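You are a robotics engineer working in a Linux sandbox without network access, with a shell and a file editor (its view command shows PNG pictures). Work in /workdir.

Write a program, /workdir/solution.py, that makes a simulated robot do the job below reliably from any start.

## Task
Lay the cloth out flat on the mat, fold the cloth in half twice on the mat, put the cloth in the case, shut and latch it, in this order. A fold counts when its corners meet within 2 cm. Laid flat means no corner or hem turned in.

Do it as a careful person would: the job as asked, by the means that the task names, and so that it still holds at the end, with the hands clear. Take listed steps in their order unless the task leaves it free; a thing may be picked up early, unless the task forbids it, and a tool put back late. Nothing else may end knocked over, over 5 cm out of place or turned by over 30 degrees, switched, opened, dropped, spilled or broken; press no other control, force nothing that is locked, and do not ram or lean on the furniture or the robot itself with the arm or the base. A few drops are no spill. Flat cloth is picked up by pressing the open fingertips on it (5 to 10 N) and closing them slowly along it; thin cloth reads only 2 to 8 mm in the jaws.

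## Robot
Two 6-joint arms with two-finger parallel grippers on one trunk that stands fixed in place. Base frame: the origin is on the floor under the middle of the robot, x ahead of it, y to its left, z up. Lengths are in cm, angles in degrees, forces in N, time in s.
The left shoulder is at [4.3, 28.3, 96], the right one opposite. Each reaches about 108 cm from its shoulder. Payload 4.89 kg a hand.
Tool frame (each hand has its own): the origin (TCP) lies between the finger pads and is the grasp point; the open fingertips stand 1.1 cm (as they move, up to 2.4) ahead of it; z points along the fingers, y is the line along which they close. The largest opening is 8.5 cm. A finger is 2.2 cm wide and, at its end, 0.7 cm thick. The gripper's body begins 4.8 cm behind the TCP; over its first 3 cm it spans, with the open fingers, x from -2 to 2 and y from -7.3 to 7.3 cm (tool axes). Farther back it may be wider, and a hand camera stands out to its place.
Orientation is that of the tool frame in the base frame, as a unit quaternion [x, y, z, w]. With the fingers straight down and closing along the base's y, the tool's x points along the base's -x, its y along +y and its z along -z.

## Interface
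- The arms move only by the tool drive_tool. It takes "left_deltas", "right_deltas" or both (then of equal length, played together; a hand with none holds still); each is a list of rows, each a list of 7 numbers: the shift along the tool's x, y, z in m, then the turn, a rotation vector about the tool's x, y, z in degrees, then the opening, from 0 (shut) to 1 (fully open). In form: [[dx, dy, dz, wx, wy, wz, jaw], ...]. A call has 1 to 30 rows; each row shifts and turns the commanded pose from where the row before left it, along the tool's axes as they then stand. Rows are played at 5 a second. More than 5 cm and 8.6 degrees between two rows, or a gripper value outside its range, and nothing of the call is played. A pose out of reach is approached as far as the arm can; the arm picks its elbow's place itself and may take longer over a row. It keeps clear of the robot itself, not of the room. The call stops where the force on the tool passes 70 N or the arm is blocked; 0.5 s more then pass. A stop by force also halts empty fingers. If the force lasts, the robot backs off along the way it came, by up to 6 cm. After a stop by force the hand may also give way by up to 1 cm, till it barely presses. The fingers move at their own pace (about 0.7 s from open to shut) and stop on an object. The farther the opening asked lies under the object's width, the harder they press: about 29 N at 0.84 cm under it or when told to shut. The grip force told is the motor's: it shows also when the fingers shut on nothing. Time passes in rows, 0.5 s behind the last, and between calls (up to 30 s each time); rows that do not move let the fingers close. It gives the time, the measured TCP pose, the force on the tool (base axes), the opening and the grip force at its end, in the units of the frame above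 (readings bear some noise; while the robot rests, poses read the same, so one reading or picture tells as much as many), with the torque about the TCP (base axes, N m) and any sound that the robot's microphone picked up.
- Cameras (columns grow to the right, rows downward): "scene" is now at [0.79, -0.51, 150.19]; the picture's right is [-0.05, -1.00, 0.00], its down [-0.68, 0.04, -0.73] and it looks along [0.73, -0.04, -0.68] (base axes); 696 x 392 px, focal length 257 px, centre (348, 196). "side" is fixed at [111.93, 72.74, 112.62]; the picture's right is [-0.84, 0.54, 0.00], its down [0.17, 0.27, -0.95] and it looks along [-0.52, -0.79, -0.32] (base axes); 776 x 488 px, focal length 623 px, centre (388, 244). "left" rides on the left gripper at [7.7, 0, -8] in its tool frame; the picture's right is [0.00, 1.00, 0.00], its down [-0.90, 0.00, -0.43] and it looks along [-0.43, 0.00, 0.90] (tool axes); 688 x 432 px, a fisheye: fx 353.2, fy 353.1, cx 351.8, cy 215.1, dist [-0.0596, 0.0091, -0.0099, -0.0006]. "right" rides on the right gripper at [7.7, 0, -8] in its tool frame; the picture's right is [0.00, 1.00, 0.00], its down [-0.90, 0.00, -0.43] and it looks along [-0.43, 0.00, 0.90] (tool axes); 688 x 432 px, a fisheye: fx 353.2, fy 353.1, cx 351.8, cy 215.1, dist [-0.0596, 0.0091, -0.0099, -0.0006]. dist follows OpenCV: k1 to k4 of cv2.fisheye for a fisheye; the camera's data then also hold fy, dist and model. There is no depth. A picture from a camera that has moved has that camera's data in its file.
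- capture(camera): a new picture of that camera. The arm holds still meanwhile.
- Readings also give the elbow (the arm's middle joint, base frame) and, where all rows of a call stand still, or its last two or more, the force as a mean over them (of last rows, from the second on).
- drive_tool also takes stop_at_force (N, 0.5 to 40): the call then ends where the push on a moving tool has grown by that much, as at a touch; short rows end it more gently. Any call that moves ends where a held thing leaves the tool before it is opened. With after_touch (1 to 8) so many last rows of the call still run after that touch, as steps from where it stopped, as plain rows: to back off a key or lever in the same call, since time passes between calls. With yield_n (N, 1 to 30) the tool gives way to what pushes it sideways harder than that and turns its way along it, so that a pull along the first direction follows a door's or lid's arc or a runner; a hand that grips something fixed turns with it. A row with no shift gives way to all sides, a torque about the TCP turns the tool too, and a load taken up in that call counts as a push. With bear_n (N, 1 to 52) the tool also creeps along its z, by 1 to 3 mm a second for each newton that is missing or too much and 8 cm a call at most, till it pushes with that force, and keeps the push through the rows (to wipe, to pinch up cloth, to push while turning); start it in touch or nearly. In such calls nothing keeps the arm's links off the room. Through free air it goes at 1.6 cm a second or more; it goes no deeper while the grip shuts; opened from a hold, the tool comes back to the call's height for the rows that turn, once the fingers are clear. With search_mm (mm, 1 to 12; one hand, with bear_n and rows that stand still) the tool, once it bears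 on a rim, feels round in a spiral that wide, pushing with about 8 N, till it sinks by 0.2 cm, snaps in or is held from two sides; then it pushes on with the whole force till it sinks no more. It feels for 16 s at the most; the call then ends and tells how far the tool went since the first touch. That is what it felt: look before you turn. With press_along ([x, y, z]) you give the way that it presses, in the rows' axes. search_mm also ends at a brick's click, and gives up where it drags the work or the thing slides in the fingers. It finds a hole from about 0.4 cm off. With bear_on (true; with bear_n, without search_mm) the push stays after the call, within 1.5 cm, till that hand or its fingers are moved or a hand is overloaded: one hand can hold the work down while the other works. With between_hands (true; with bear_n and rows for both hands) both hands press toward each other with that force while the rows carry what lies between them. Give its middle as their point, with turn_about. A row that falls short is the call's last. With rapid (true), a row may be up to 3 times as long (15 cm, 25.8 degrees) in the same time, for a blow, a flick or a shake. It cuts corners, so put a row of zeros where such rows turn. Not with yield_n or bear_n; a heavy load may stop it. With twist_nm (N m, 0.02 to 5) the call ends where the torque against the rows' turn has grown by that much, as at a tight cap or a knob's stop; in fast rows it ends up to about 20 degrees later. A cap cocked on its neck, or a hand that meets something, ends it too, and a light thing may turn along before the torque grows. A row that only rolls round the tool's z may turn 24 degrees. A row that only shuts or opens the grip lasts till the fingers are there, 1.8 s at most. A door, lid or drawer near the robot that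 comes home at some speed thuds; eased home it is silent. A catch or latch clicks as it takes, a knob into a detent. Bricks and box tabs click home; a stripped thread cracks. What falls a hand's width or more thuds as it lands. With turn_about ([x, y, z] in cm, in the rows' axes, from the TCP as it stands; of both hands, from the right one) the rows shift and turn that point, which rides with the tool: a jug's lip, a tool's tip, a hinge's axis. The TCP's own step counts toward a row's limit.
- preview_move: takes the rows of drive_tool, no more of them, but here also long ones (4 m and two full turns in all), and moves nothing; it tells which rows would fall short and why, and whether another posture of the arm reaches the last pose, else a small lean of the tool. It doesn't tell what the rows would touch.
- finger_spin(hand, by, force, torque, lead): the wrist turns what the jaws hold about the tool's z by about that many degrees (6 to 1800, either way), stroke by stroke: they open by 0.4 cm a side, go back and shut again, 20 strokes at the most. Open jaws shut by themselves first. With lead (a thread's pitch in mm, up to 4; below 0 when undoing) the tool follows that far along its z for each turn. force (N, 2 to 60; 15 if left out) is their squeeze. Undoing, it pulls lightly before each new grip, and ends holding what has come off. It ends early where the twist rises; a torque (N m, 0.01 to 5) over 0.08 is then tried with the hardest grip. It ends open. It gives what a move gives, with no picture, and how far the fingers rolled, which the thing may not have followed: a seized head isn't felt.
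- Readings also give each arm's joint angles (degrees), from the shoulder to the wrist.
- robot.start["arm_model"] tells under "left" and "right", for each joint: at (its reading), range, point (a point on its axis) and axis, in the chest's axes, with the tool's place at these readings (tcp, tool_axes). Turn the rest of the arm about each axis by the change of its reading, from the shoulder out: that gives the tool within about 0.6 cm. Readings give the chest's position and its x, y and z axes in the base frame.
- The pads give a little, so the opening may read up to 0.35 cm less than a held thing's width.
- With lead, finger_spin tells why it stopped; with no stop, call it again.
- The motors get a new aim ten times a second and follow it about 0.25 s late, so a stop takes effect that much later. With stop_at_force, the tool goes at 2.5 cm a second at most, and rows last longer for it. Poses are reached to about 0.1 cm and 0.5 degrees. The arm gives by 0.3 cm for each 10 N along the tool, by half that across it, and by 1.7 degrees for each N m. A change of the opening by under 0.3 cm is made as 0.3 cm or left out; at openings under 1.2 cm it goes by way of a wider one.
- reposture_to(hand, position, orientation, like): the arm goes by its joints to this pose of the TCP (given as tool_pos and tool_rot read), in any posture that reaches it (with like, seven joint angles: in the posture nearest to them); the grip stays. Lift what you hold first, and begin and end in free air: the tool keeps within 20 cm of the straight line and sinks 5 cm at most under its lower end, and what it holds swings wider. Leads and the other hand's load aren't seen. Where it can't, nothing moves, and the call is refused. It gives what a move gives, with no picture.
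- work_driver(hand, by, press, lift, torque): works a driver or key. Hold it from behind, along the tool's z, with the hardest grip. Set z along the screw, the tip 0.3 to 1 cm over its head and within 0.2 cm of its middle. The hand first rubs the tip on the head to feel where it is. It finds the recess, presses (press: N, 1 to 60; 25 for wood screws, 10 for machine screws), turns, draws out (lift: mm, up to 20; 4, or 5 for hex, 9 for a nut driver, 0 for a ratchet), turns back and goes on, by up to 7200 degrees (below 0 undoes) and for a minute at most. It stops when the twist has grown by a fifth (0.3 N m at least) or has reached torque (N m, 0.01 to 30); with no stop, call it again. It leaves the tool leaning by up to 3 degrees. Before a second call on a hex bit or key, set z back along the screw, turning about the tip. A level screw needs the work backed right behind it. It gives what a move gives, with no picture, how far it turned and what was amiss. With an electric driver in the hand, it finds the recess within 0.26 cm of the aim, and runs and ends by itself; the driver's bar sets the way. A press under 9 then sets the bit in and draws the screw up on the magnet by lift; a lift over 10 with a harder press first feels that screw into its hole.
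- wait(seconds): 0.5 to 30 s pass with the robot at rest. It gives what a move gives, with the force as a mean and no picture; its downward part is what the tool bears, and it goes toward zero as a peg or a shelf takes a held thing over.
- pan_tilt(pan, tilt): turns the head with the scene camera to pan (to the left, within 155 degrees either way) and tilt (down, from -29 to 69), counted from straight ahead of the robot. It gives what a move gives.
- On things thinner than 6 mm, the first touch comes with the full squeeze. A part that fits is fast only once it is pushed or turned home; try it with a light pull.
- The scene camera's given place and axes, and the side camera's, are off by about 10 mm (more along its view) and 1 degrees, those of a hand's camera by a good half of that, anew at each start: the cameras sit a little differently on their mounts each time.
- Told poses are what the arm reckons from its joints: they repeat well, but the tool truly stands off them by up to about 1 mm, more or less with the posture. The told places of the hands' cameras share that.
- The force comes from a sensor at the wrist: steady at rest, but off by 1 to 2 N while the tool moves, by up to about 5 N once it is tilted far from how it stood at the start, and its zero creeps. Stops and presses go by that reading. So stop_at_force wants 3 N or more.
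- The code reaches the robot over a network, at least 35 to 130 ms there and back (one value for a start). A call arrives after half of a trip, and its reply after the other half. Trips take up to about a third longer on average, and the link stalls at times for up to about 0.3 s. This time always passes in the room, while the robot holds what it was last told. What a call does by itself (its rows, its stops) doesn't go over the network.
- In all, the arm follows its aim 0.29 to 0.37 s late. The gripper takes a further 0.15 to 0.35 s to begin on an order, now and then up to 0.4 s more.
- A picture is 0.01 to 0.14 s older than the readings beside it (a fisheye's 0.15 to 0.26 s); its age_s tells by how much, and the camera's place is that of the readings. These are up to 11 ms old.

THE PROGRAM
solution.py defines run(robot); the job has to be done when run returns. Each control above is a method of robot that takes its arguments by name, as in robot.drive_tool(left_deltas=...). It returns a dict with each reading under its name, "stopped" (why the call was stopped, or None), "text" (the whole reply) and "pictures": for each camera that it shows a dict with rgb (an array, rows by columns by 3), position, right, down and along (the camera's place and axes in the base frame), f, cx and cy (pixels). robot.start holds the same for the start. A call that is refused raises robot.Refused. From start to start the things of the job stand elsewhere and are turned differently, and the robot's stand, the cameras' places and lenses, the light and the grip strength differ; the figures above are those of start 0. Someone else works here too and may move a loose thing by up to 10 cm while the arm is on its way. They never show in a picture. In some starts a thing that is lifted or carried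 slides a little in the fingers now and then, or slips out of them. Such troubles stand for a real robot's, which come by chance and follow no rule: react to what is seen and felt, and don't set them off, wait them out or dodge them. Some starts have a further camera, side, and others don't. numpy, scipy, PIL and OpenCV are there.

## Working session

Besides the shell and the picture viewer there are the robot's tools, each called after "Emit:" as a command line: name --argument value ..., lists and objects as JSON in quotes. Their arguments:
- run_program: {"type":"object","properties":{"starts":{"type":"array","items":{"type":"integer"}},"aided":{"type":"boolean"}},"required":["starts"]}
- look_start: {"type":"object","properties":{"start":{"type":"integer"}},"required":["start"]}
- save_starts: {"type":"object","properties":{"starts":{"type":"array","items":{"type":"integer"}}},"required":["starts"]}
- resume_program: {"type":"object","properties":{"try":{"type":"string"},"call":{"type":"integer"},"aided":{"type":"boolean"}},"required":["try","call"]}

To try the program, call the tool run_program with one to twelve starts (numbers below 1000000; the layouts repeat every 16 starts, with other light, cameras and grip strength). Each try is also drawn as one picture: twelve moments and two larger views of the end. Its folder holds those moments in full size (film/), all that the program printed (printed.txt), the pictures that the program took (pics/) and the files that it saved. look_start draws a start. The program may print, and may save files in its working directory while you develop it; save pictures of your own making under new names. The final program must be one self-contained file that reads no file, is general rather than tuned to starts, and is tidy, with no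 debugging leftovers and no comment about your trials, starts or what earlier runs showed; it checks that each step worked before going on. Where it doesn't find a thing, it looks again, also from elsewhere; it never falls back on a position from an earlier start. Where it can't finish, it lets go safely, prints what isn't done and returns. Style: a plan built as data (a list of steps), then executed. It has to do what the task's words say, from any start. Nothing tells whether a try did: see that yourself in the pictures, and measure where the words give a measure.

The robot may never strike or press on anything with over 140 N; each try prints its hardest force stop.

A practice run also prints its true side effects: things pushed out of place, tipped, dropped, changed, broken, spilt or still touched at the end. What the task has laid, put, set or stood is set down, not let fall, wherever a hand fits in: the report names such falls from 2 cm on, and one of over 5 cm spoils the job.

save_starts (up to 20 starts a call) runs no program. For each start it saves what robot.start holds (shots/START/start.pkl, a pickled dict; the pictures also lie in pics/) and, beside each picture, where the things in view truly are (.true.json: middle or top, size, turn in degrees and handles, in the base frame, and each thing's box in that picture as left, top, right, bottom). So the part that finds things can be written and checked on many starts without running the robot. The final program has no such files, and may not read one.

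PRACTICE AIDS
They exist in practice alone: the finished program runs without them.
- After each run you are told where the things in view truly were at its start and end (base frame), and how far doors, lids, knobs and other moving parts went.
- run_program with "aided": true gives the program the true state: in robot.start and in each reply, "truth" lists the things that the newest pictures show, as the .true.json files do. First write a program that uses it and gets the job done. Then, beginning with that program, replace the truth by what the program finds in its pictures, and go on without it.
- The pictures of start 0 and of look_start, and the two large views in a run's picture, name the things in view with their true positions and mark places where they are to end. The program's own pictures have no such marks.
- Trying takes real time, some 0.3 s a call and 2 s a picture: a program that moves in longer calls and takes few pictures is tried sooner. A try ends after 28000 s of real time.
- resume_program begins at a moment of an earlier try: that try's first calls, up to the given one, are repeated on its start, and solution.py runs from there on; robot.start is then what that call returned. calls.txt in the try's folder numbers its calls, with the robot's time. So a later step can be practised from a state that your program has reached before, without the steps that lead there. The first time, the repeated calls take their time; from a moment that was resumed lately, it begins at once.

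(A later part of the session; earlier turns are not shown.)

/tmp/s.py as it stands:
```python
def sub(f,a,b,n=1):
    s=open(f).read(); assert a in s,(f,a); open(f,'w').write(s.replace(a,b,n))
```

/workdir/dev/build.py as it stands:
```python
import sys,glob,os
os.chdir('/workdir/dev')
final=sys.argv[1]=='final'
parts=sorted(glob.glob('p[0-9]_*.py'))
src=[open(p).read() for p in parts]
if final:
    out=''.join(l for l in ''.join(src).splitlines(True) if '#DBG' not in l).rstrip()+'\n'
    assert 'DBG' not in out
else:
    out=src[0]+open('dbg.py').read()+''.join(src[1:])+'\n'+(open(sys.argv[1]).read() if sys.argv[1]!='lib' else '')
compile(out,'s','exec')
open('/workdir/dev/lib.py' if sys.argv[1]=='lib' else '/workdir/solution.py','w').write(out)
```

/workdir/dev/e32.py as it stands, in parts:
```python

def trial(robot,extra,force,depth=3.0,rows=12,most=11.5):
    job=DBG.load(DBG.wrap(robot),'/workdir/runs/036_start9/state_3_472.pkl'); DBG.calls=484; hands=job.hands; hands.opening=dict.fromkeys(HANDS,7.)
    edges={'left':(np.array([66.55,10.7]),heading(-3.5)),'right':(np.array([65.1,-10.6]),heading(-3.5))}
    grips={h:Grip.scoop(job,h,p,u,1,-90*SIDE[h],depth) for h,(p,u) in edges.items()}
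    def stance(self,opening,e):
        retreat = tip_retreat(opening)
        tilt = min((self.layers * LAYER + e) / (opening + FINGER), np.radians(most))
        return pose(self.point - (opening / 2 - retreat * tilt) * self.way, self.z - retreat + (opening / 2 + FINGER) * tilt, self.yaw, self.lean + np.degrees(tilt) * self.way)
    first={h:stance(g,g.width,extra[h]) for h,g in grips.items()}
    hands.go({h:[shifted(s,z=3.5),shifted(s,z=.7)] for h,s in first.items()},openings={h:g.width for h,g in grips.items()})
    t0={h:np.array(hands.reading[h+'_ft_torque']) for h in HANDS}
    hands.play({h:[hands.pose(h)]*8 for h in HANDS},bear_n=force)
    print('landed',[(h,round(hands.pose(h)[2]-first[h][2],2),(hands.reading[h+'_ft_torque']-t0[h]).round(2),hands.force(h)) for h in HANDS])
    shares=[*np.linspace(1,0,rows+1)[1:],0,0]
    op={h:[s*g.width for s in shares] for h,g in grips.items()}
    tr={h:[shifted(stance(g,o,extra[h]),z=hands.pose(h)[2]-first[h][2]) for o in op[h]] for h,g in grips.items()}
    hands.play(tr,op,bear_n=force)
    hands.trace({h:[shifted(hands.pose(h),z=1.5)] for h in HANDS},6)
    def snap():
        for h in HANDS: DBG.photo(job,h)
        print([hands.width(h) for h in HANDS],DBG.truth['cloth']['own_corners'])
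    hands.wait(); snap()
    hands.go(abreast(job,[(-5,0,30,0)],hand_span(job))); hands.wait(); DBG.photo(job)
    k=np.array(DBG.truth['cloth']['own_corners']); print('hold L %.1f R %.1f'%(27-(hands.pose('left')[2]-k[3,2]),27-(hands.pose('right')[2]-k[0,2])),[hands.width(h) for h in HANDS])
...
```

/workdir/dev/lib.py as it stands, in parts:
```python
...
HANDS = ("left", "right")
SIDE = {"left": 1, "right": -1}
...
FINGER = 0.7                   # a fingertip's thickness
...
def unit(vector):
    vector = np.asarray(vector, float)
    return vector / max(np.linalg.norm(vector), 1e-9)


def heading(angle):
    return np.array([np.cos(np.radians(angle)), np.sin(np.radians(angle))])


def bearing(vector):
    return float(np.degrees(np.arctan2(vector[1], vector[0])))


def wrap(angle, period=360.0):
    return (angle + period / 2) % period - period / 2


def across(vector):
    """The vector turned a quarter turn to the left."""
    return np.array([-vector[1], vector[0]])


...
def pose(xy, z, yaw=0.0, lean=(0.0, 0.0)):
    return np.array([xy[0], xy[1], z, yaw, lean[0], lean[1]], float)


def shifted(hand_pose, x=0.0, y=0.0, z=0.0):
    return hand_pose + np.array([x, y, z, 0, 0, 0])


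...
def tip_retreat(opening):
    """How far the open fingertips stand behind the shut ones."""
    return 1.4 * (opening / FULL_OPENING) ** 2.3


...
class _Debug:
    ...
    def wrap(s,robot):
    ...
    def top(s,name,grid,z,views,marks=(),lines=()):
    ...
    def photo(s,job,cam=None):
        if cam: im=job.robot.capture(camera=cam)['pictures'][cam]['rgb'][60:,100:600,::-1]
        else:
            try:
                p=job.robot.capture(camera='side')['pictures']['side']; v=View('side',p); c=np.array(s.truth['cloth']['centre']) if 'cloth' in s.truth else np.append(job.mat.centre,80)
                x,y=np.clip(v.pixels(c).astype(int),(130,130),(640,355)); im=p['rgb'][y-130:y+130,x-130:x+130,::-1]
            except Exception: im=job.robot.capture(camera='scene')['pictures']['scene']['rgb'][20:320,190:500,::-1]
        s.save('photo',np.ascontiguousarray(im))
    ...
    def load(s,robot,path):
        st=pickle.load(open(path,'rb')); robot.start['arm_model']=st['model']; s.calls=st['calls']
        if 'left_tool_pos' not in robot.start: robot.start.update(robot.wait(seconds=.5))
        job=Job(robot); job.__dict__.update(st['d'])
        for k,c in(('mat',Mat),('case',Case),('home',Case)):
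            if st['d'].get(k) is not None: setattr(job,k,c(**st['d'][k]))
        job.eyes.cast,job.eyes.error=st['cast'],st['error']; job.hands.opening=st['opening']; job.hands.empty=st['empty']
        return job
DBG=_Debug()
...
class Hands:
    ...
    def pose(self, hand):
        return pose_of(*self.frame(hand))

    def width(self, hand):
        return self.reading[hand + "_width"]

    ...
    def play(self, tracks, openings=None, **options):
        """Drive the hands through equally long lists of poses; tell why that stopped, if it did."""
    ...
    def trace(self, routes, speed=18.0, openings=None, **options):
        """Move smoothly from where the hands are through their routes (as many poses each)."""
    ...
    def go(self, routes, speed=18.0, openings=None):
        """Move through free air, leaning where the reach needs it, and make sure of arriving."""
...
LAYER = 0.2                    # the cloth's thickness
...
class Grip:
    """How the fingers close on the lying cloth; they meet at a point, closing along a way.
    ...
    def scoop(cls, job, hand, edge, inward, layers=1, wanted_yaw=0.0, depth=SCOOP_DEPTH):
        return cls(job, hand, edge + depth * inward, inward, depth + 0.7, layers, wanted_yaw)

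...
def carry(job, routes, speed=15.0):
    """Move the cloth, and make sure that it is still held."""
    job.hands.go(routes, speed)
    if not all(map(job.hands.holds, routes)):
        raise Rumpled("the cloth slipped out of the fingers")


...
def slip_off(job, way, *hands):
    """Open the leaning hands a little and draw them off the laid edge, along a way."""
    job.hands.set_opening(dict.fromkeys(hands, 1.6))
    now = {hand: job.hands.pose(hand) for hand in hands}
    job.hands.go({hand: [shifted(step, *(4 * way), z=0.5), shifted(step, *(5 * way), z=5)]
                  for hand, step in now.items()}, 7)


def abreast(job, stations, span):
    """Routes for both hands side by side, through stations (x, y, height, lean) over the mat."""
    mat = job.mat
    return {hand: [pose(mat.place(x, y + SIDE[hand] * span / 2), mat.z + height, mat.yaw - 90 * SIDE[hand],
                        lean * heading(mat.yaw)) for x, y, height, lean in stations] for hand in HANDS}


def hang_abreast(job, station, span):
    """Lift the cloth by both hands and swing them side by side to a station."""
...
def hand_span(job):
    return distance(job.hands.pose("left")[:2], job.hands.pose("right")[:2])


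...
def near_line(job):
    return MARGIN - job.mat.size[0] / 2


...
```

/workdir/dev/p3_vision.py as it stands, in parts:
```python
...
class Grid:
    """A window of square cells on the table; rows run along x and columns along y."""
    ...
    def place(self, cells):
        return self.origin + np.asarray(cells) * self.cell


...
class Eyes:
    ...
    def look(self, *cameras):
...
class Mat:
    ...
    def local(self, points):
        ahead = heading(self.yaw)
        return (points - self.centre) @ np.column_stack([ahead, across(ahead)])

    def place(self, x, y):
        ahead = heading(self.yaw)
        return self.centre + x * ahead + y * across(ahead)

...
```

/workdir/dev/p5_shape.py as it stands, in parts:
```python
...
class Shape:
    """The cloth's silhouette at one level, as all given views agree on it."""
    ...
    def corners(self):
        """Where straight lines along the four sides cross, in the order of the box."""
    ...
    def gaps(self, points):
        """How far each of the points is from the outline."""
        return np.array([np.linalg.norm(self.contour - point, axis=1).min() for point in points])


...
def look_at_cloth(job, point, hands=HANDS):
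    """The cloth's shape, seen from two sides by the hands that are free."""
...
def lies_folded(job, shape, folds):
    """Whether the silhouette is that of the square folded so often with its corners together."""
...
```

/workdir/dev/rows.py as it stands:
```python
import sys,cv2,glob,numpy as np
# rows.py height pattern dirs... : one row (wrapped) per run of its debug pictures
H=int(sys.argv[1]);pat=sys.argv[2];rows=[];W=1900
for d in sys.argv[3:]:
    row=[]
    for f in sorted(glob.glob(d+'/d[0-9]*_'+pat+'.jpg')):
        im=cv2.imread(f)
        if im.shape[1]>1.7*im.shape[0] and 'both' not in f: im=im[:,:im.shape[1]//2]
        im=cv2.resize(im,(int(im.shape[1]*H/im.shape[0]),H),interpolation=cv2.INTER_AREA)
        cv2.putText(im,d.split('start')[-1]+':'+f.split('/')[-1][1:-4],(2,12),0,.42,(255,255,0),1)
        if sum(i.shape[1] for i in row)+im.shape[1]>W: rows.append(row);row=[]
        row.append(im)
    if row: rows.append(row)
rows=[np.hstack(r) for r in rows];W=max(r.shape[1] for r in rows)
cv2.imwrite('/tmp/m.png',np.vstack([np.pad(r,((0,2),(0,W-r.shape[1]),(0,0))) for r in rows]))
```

View /tmp/m.png

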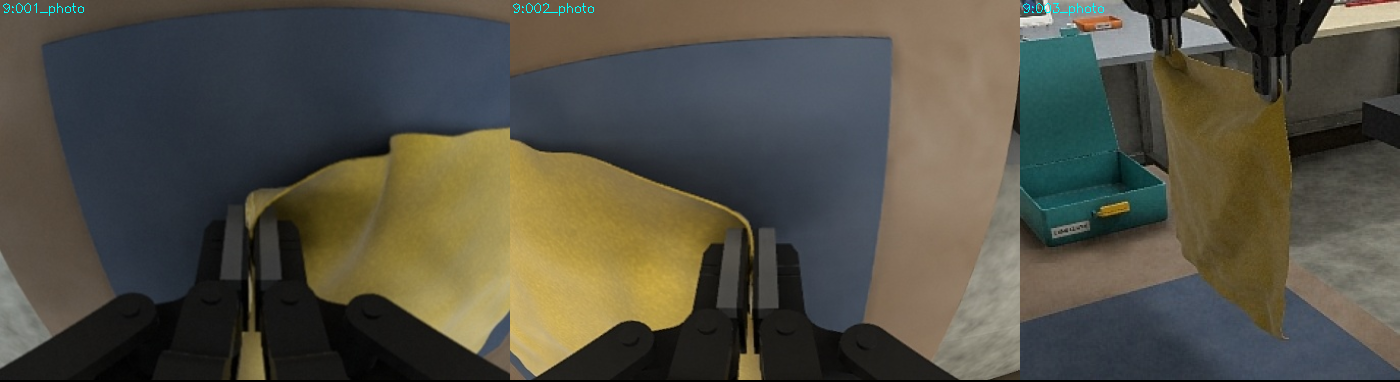

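```bash
cd /workdir/dev && python3 - <<'E'
exec(open('/tmp/s.py').read())
sub('e32.py','depth=3.0,rows=12,most=11.5):','depth,inset=0,rows=12,most=11.5):')
sub('e32.py','Grip.scoop(job,h,p,u,1,-90*SIDE[h],depth)','Grip.scoop(job,h,p-SIDE[h]*inset*across(u),u,1,-90*SIDE[h],depth[h])')
s=open('e32.py').read(); s=s[:s.index('def run')]
s+='''def pick():
    for i in range(99):
        try: os.close(os.open('/tmp/lock%d'%i,os.O_CREAT|os.O_EXCL)); return i
        except FileExistsError: pass
def run(robot):
    i=pick(); print(i,time.time()%1000); D=lambda a,b:dict(left=a,right=b)
    a=[(D(-.04,-.04),16,D(2.,1.5)),(D(.02,.02),16,D(2.,3.)),(D(-.04,-.04),16,D(2.5,3.),2)][i]; print(a); trial(robot,*a)
'''
open('e32.py','w').write(s)
E
rm -f /tmp/lock*; python3 build.py e32.py
```

```text
(no output)
```

Emit:
resume_program --try "039_start9" --call 484 --aided true

```text
start 9: the program ran to its end; ended at 860 s after 10 calls; force stops 0; side effects: lc cloth is still touched; picture: runs/041_start9/film.png
truly, at the start (base frame, cm): cloth middle [74.1, 30.3, 75.8], its own corners [[79.9, 36.4, 74.1], [78.1, 28.0, 74.1], [64.4, 23.9, 74.1], [77.8, 30.4, 77.0]], 24% lying open; mat top [81.0, 0.0, 74.2], turned -90.0 degrees; case top [87.2, -32.0, 74.4], turned 165.0 degrees; case lid middle [83.7, -44.7, 88.7], turned to 112.0 degrees (shut 0.0, open 112.0); case middle [87.3, -31.6, 76.9], turned 165.0 degrees; case latch middle [90.2, -21.1, 78.4], turned to 75.0 degrees (shut 0.0, open 75.0)
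truly, at the end (base frame, cm): cloth middle [76.5, -0.6, 91.5], its own corners [[77.4, -14.7, 78.5], [76.1, -12.7, 106.0], [77.6, 12.7, 104.3], [76.3, 12.0, 78.1]], 10% lying open; mat top [81.0, 0.0, 74.2], turned -90.0 degrees; case top [76.0, -45.0, 74.4], turned 180.0 degrees; case latch middle [76.0, -33.7, 78.4], turned to 75.0 degrees (shut 0.0, open 75.0)
truly, parts that move: case lid turns from 0 (shut) to 112 (open) degrees: 112 at the start, 112 to 112 on the way, 112 at the end; case latch turns from 0 (shut) to 75 (open) degrees: 75 at the start, 75 to 75 on the way, 75 at the end
0 491.9033451080322
({'left': -0.04, 'right': -0.04}, 16, {'left': 2.0, 'right': 1.5})
landed [('left', np.float64(0.02), array([ 0.01,  0.4 , -0.01]), array([-3.3 ,  1.55, 13.09])), ('right', np.float64(-0.0), array([-0.05,  0.21,  0.02]), array([-4.01, -0.85, 12.94]))]
[0.16, 0.16] [[91.3, -16.3, 74.4], [66.2, -12.7, 76.9], [69.9, 12.7, 76.2], [94.1, 10.8, 74.3]]
hold L 1.0 R 1.3 [0.16, 0.16]
```

Emit:
resume_program --try "039_start9" --call 484 --aided true

```text
start 9: the program ran to its end; ended at 861 s after 10 calls; force stops 0; side effects: lc cloth is still touched; picture: runs/042_start9/film.png
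truly, at the start (base frame, cm): cloth middle [74.1, 30.3, 75.8], its own corners [[79.9, 36.4, 74.1], [78.1, 28.0, 74.1], [64.4, 23.9, 74.1], [77.8, 30.4, 77.0]], 24% lying open; mat top [81.0, 0.0, 74.2], turned -90.0 degrees; case top [87.2, -32.0, 74.4], turned 165.0 degrees; case lid middle [83.7, -44.7, 88.7], turned to 112.0 degrees (shut 0.0, open 112.0); case middle [87.3, -31.6, 76.9], turned 165.0 degrees; case latch middle [90.2, -21.1, 78.4], turned to 75.0 degrees (shut 0.0, open 75.0)
truly, at the end (base frame, cm): cloth middle [76.5, -0.9, 91.5], its own corners [[76.8, -15.3, 78.8], [76.0, -12.7, 106.1], [77.6, 12.6, 103.4], [76.3, 11.3, 77.7]], 8% lying open; mat top [81.0, 0.0, 74.2], turned -90.0 degrees; case top [76.0, -45.0, 74.4], turned 180.0 degrees; case latch middle [76.0, -33.7, 78.4], turned to 75.0 degrees (shut 0.0, open 75.0)
truly, parts that move: case lid turns from 0 (shut) to 112 (open) degrees: 112 at the start, 112 to 112 on the way, 112 at the end; case latch turns from 0 (shut) to 75 (open) degrees: 75 at the start, 75 to 75 on the way, 75 at the end
1 578.6613767147064
({'left': 0.02, 'right': 0.02}, 16, {'left': 2.0, 'right': 3.0})
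landed [('left', np.float64(0.01), array([-0.05,  0.39,  0.  ]), array([-3.1 ,  1.66, 13.08])), ('right', np.float64(0.0), array([0.  , 0.43, 0.02]), array([-3.18, -0.59, 13.29]))]
[0.16, 0.16] [[91.7, -16.0, 74.4], [67.6, -12.7, 77.3], [69.9, 12.7, 76.2], [94.1, 10.9, 74.3]]
hold L 0.7 R 1.7 [0.16, 0.16]
```

Emit:
resume_program --try "039_start9" --call 484 --aided true

```text
start 9: the program ran to its end; ended at 860 s after 10 calls; force stops 0; side effects: lc cloth is still touched; picture: runs/043_start9/film.png
truly, at the start (base frame, cm): cloth middle [74.1, 30.3, 75.8], its own corners [[79.9, 36.4, 74.1], [78.1, 28.0, 74.1], [64.4, 23.9, 74.1], [77.8, 30.4, 77.0]], 24% lying open; mat top [81.0, 0.0, 74.2], turned -90.0 degrees; case top [87.2, -32.0, 74.4], turned 165.0 degrees; case lid middle [83.7, -44.7, 88.7], turned to 112.0 degrees (shut 0.0, open 112.0); case middle [87.3, -31.6, 76.9], turned 165.0 degrees; case latch middle [90.2, -21.1, 78.4], turned to 75.0 degrees (shut 0.0, open 75.0)
truly, at the end (base frame, cm): cloth middle [76.5, -2.1, 92.5], its own corners [[78.3, -17.2, 81.6], [74.7, -11.3, 105.6], [75.2, 12.1, 101.6], [74.6, 7.3, 77.8]], 12% lying open; mat top [81.0, 0.0, 74.2], turned -90.0 degrees; case top [76.0, -45.0, 74.4], turned 180.0 degrees; case latch middle [76.0, -33.7, 78.4], turned to 75.0 degrees (shut 0.0, open 75.0)
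truly, parts that move: case lid turns from 0 (shut) to 112 (open) degrees: 112 at the start, 112 to 112 on the way, 112 at the end; case latch turns from 0 (shut) to 75 (open) degrees: 75 at the start, 75 to 75 on the way, 75 at the end
2 694.5816795825958
({'left': -0.04, 'right': -0.04}, 16, {'left': 2.5, 'right': 3.0}, 2)
landed [('left', np.float64(0.03), array([-0.01,  0.39, -0.01]), array([-2.04,  1.36, 12.93])), ('right', np.float64(0.01), array([-0.06,  0.33,  0.02]), array([-3.14, -0.55, 13.23]))]
[0.12, 0.2] [[90.6, -16.6, 74.4], [66.3, -10.7, 75.7], [68.3, 10.6, 75.3], [93.7, 10.5, 74.3]]
hold L 0.6 R 4.4 [0.12, 0.2]
```

```bash
cd /workdir/runs; python3 ../dev/rows.py 330 '*' 04[123]_start9
```

```text
(no output)
```

View /tmp/m.png

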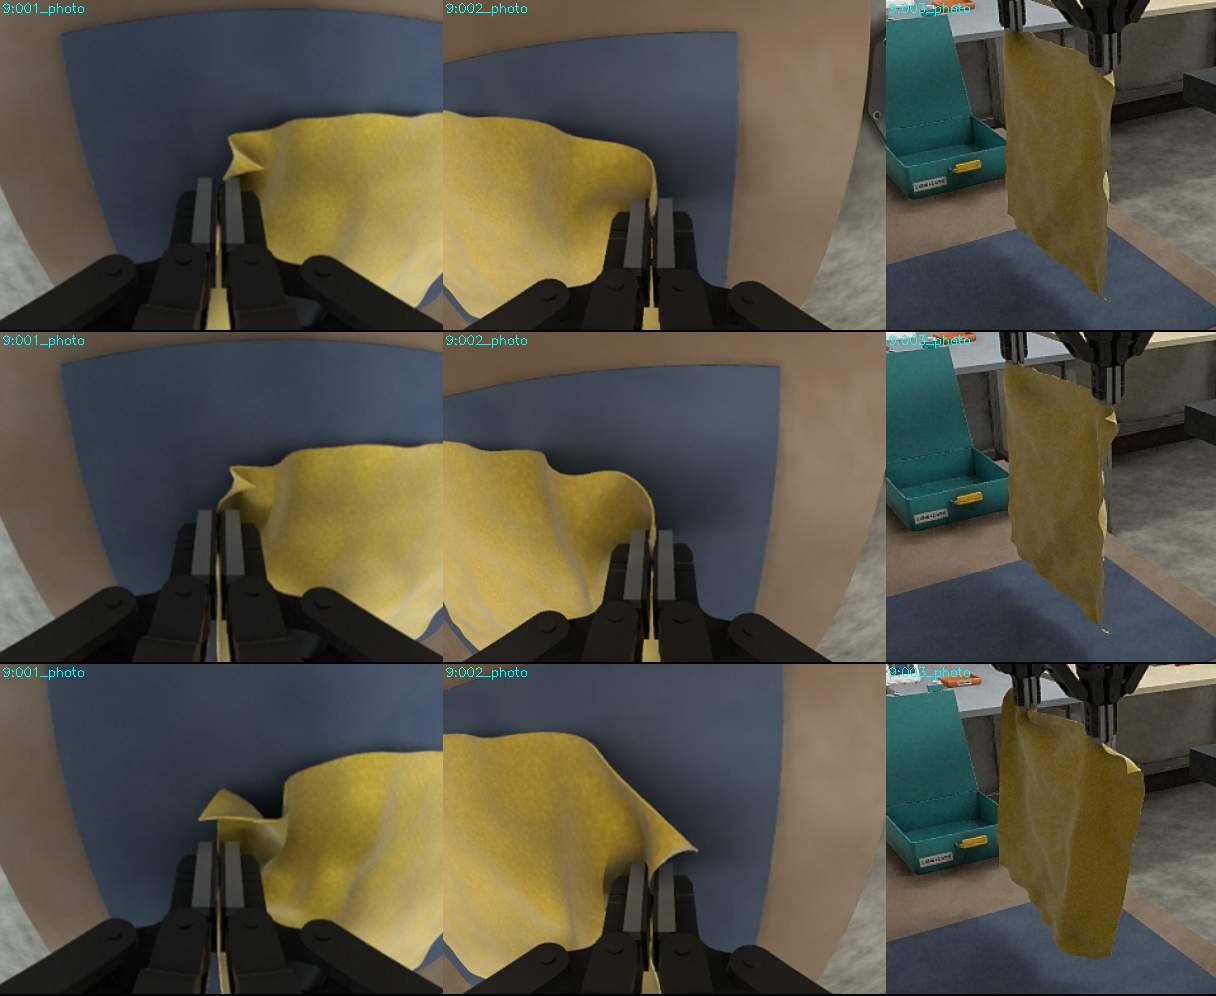

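```bash
cd /workdir/dev && cat > e33.py <<'E'


def pick():
    for i in range(99):
        try: os.close(os.open('/tmp/lock%d'%i,os.O_CREAT|os.O_EXCL)); return i
        except FileExistsError: pass
def trial(robot,extra,force,depth,inset,rows=12,most=11.5):
    job=DBG.load(DBG.wrap(robot),'/workdir/runs/036_start9/state_3_472.pkl'); DBG.calls=484; hands=job.hands; hands.opening=dict.fromkeys(HANDS,7.); mat=job.mat
    edges={'left':(np.array([66.75,13.7]),heading(-3.5)),'right':(np.array([64.95,-13.3]),heading(-3.5))}
    grips={h:Grip.scoop(job,h,p-SIDE[h]*inset*across(u),u,1,-90*SIDE[h],depth) for h,(p,u) in edges.items()}
    def stance(self,opening):
        retreat = tip_retreat(opening)
        tilt = min((self.layers * LAYER + extra) / (opening + FINGER), np.radians(most))
        return pose(self.point - (opening / 2 - retreat * tilt) * self.way, self.z - retreat + (opening / 2 + FINGER) * tilt, self.yaw, self.lean + np.degrees(tilt) * self.way)
    first={h:stance(g,g.width) for h,g in grips.items()}
    hands.go({h:[shifted(s,z=3.5),shifted(s,z=.7)] for h,s in first.items()},openings={h:g.width for h,g in grips.items()})
    hands.play({h:[hands.pose(h)]*8 for h in HANDS},bear_n=force)
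    shares=[*np.linspace(1,0,rows+1)[1:],0,0]
    op={h:[s*g.width for s in shares] for h,g in grips.items()}
    tr={h:[shifted(stance(g,o),z=hands.pose(h)[2]-first[h][2]) for o in op[h]] for h,g in grips.items()}
    hands.play(tr,op,bear_n=force)
    hands.trace({h:[shifted(hands.pose(h),z=1.5)] for h in HANDS},6)
    for h in HANDS: DBG.photo(job,h)
    K=lambda:np.array(DBG.truth['cloth']['own_corners'])
    print([hands.width(h) for h in HANDS],K().tolist(),[hands.pose(h)[:3] for h in HANDS])
    span, hem = hand_span(job), near_line(job)
    hang_abreast(job, (hem + 10, 0, job.side + 2, 0), span)
    carry(job, abreast(job, [(hem - 5, 0, job.side + 1.5, -20)], span), 10)
    DBG.photo(job); k=K(); print('hold L %.1f R %.1f'%(27-(hands.pose('left')[2]-k[3,2]),27-(hands.pose('right')[2]-k[0,2])))
    far=hem+26
    carry(job, abreast(job, [(hem - 3, 0, job.side - 0.5, -25), (hem + 9, 0, job.side - 5, -25),(far-5,0,8,0),(far,0,5,0)], span), 10)
    carry(job, abreast(job, [(hem+19,0,8.5,0),(hem + 13, 0, 9.5, 8)], span), 9)
    views = job.eyes.look(*HANDS)
    lower = Shape(job, views, Grid(mat.place(hem, 0), (14, 44), 0.1))
    ends = lower.corners()[[0, 3]]
    DBG.top("hemboth", lower.grid, mat.z + 0.2, views, ends)
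    held=job.side-(far-mat.local(ends)[:,0])-1.2
    print('ends',ends.ravel(),lower.gaps(ends),'held',held,K().tolist())
    along=unit(ends[0]-ends[1]); middle=ends.mean(0); inward=-across(along)
    carry(job, {hand: [pose(middle + SIDE[hand] * span / 2 * along + (np.clip(d,.5,4) + back) * inward, mat.z + height,
                            bearing(inward) - 90 * SIDE[hand], lean * inward)
                       for back, height, lean in ((5, 6.5, 38), (1, 3.5, 48), (-0.3, 1.5, 50))] for hand,d in zip(HANDS,held)}, 7)
    slip_off(job, -inward, *HANDS)
    shape = look_at_cloth(job, middle + job.side / 4 * inward)
    print(lies_folded(job,shape,1),K().tolist(),DBG.gaps()); DBG.photo(job)
def run(robot):
    a=[(-.06,14,2.3,1.2),(.06,10,3.,1.2)][pick()]; print(a); trial(robot,*a)
E
rm -f /tmp/lock*; python3 build.py e33.py
```

```text
(no output)
```

Emit:
resume_program --try "039_start9" --call 484 --aided true

```text
start 9: the program crashed; ended at 870 s after 11 calls; force stops 0; side effects: lc cloth is still touched; picture: runs/044_start9/film.png
truly, at the start (base frame, cm): cloth middle [74.1, 30.3, 75.8], its own corners [[79.9, 36.4, 74.1], [78.1, 28.0, 74.1], [64.4, 23.9, 74.1], [77.8, 30.4, 77.0]], 24% lying open; mat top [81.0, 0.0, 74.2], turned -90.0 degrees; case top [87.2, -32.0, 74.4], turned 165.0 degrees; case lid middle [83.7, -44.7, 88.7], turned to 112.0 degrees (shut 0.0, open 112.0); case middle [87.3, -31.6, 76.9], turned 165.0 degrees; case latch middle [90.2, -21.1, 78.4], turned to 75.0 degrees (shut 0.0, open 75.0)
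truly, at the end (base frame, cm): cloth middle [76.5, -2.4, 75.8], its own corners [[68.8, -17.4, 74.3], [78.2, -12.6, 85.9], [72.9, 10.3, 74.9], [65.8, 9.3, 75.6]], 61% lying open; mat top [81.0, 0.0, 74.2], turned -90.0 degrees; case latch middle [76.0, -33.7, 78.4], turned to 75.0 degrees (shut 0.0, open 75.0); case middle [76.0, -44.5, 76.9], turned 180.0 degrees
truly, parts that move: case lid turns from 0 (shut) to 112 (open) degrees: 112 at the start, 112 to 112 on the way, 112 at the end; case latch turns from 0 (shut) to 75 (open) degrees: 75 at the start, 75 to 75 on the way, 75 at the end
(-0.06, 14, 2.3, 1.2)
[0.16, 0.16] [[90.6, -16.8, 74.4], [66.8, -12.5, 77.5], [69.2, 13.5, 75.2], [93.8, 10.3, 74.3]] [array([69.01, 12.35, 75.23]), array([ 67.31, -12.23,  75.18])]
hold L 0.2 R 3.0
Traceback (most recent call last):
  File "solution.py", line 1630, in run
    a=[(-.06,14,2.3,1.2),(.06,10,3.,1.2)][pick()]; print(a); trial(robot,*a)
                                                             ~~~~~^^^^^^^^^^
  File "solution.py", line 1615, in trial
    carry(job, abreast(job, [(hem+19,0,8.5,0),(hem + 13, 0, 9.5, 8)], span), 9)
    ~~~~~^^^^^^^^^^^^^^^^^^^^^^^^^^^^^^^^^^^^^^^^^^^^^^^^^^^^^^^^^^^^^^^^^^^^^^
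  File "solution.py", line 1074, in carry
    job.hands.go(routes, speed)
    ~~~~~~~~~~~~^^^^^^^^^^^^^^^
  File "solution.py", line 330, in go
    raise Trouble(f"the {hand} hand did not get through ({stopped or 'fell short'})")
<run_path>.Trouble: the left hand did not get through (stopped in row 10 (left hand): the held thing left the tool; the commanded pose is now the measured one)
```

Emit:
resume_program --try "039_start9" --call 484 --aided true

```text
start 9: the program crashed; ended at 867 s after 10 calls; force stops 0; side effects: lc cloth is still touched; picture: runs/045_start9/film.png
truly, at the start (base frame, cm): cloth middle [74.1, 30.3, 75.8], its own corners [[79.9, 36.4, 74.1], [78.1, 28.0, 74.1], [64.4, 23.9, 74.1], [77.8, 30.4, 77.0]], 24% lying open; mat top [81.0, 0.0, 74.2], turned -90.0 degrees; case top [87.2, -32.0, 74.4], turned 165.0 degrees; case lid middle [83.7, -44.7, 88.7], turned to 112.0 degrees (shut 0.0, open 112.0); case middle [87.3, -31.6, 76.9], turned 165.0 degrees; case latch middle [90.2, -21.1, 78.4], turned to 75.0 degrees (shut 0.0, open 75.0)
truly, at the end (base frame, cm): cloth middle [79.4, -2.6, 75.0], its own corners [[68.3, -18.1, 74.3], [91.6, -12.9, 81.3], [90.7, 12.9, 74.3], [64.7, 8.7, 75.6]], 96% lying open; mat top [81.0, 0.0, 74.2], turned -90.0 degrees; case latch middle [76.0, -33.7, 78.4], turned to 75.0 degrees (shut 0.0, open 75.0); case middle [76.0, -44.5, 76.9], turned 180.0 degrees
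truly, parts that move: case lid turns from 0 (shut) to 112 (open) degrees: 112 at the start, 112 to 112 on the way, 112 at the end; case latch turns from 0 (shut) to 75 (open) degrees: 75 at the start, 75 to 75 on the way, 75 at the end
(0.06, 10, 3.0, 1.2)
[0.12, 0.16] [[91.5, -16.3, 74.4], [67.6, -12.7, 77.5], [69.8, 13.5, 75.5], [94.0, 10.8, 74.3]] [array([69.64, 12.4 , 75.4 ]), array([ 68.01, -12.28,  75.46])]
hold L 0.3 R 2.9
Traceback (most recent call last):
  File "solution.py", line 1630, in run
    a=[(-.06,14,2.3,1.2),(.06,10,3.,1.2)][pick()]; print(a); trial(robot,*a)
                                                             ~~~~~^^^^^^^^^^
  File "solution.py", line 1614, in trial
    carry(job, abreast(job, [(hem - 3, 0, job.side - 0.5, -25), (hem + 9, 0, job.side - 5, -25),(far-5,0,8,0),(far,0,5,0)], span), 10)
    ~~~~~^^^^^^^^^^^^^^^^^^^^^^^^^^^^^^^^^^^^^^^^^^^^^^^^^^^^^^^^^^^^^^^^^^^^^^^^^^^^^^^^^^^^^^^^^^^^^^^^^^^^^^^^^^^^^^^^^^^^^^^^^^^^^
  File "solution.py", line 1074, in carry
    job.hands.go(routes, speed)
    ~~~~~~~~~~~~^^^^^^^^^^^^^^^
  File "solution.py", line 330, in go
    raise Trouble(f"the {hand} hand did not get through ({stopped or 'fell short'})")
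<run_path>.Trouble: the left hand did not get through (stopped in row 22 (left hand): the held thing left the tool; the commanded pose is now the measured one)
```

```bash
cd /workdir/runs; grep -h "folded?" 04[45]*/log.txt; python3 ../dev/rows.py 260 '*' 04[45]_start9
```

```text
(no output)
```

View /tmp/m.png

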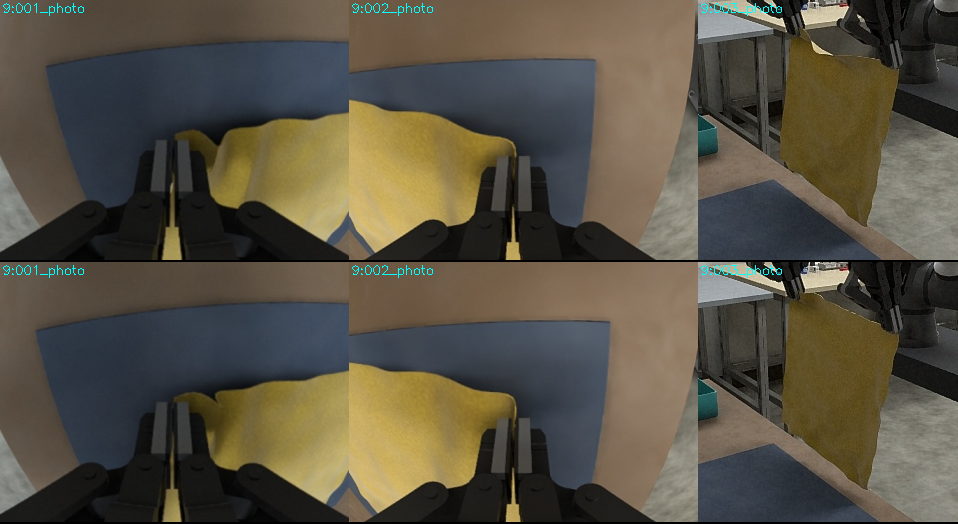

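```bash
cd /workdir/dev && sed -i 's/a=\[(-.06,14,2.3,1.2),(.06,10,3.,1.2)\]/a=[(-.08,16,3.1,1.2),(-.14,16,3.1,1.6)]/' e33.py; rm -f /tmp/lock*; python3 build.py e33.py
```

```text
(no output)
```

Emit:
resume_program --try "039_start9" --call 484 --aided true

```text
start 9: the program ran to its end; ended at 886 s after 22 calls; force stops 0; side effects: none; picture: runs/046_start9/film.png
truly, at the start (base frame, cm): cloth middle [74.1, 30.3, 75.8], its own corners [[79.9, 36.4, 74.1], [78.1, 28.0, 74.1], [64.4, 23.9, 74.1], [77.8, 30.4, 77.0]], 24% lying open; mat top [81.0, 0.0, 74.2], turned -90.0 degrees; case top [87.2, -32.0, 74.4], turned 165.0 degrees; case lid middle [83.7, -44.7, 88.7], turned to 112.0 degrees (shut 0.0, open 112.0); case middle [87.3, -31.6, 76.9], turned 165.0 degrees; case latch middle [90.2, -21.1, 78.4], turned to 75.0 degrees (shut 0.0, open 75.0)
truly, at the end (base frame, cm): cloth middle [73.7, -1.3, 74.6], its own corners [[68.9, -15.2, 74.3], [68.8, -14.1, 75.4], [66.0, 11.1, 75.4], [66.9, 11.4, 74.8]], 49% lying open; mat top [81.0, 0.0, 74.2], turned -90.0 degrees; case top [76.0, -45.0, 74.4], turned 180.0 degrees; case latch middle [76.0, -33.7, 78.4], turned to 75.0 degrees (shut 0.0, open 75.0)
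truly, parts that move: case lid turns from 0 (shut) to 112 (open) degrees: 112 at the start, 112 to 112 on the way, 112 at the end; case latch turns from 0 (shut) to 75 (open) degrees: 75 at the start, 75 to 75 on the way, 75 at the end
(-0.08, 16, 3.1, 1.2)
[0.16, 0.16] [[91.2, -16.3, 74.4], [67.7, -12.3, 77.3], [69.6, 12.7, 76.2], [94.0, 10.8, 74.3]] [array([69.79, 12.32, 75.07]), array([ 68.14, -12.31,  74.99])]
hold L 2.0 R 2.8
ends [ 66.59  11.23  68.86 -13.48] [0.64 0.05] held [0.83 3.15] [[68.9, -14.9, 74.3], [78.1, -12.5, 85.9], [78.4, 12.6, 84.7], [67.6, 11.2, 75.6]]
True [[68.9, -15.2, 74.3], [68.8, -14.1, 75.4], [66.0, 11.1, 75.4], [66.9, 11.4, 74.8]] d01,12,23,30,02,13=[ 1.6 25.4  1.1 26.7 26.5 25.6] open 0.49
```

```bash
cd /workdir/runs; grep -h "folded?" 046*/log.txt; python3 ../dev/rows.py 260 '*' 046_start9
```

```text
[505 885s] folded? 1 [ 0.91  0.98 -0.86  0.53] gaps [0.85 0.4  0.71 0.1 ] out 0.36
```

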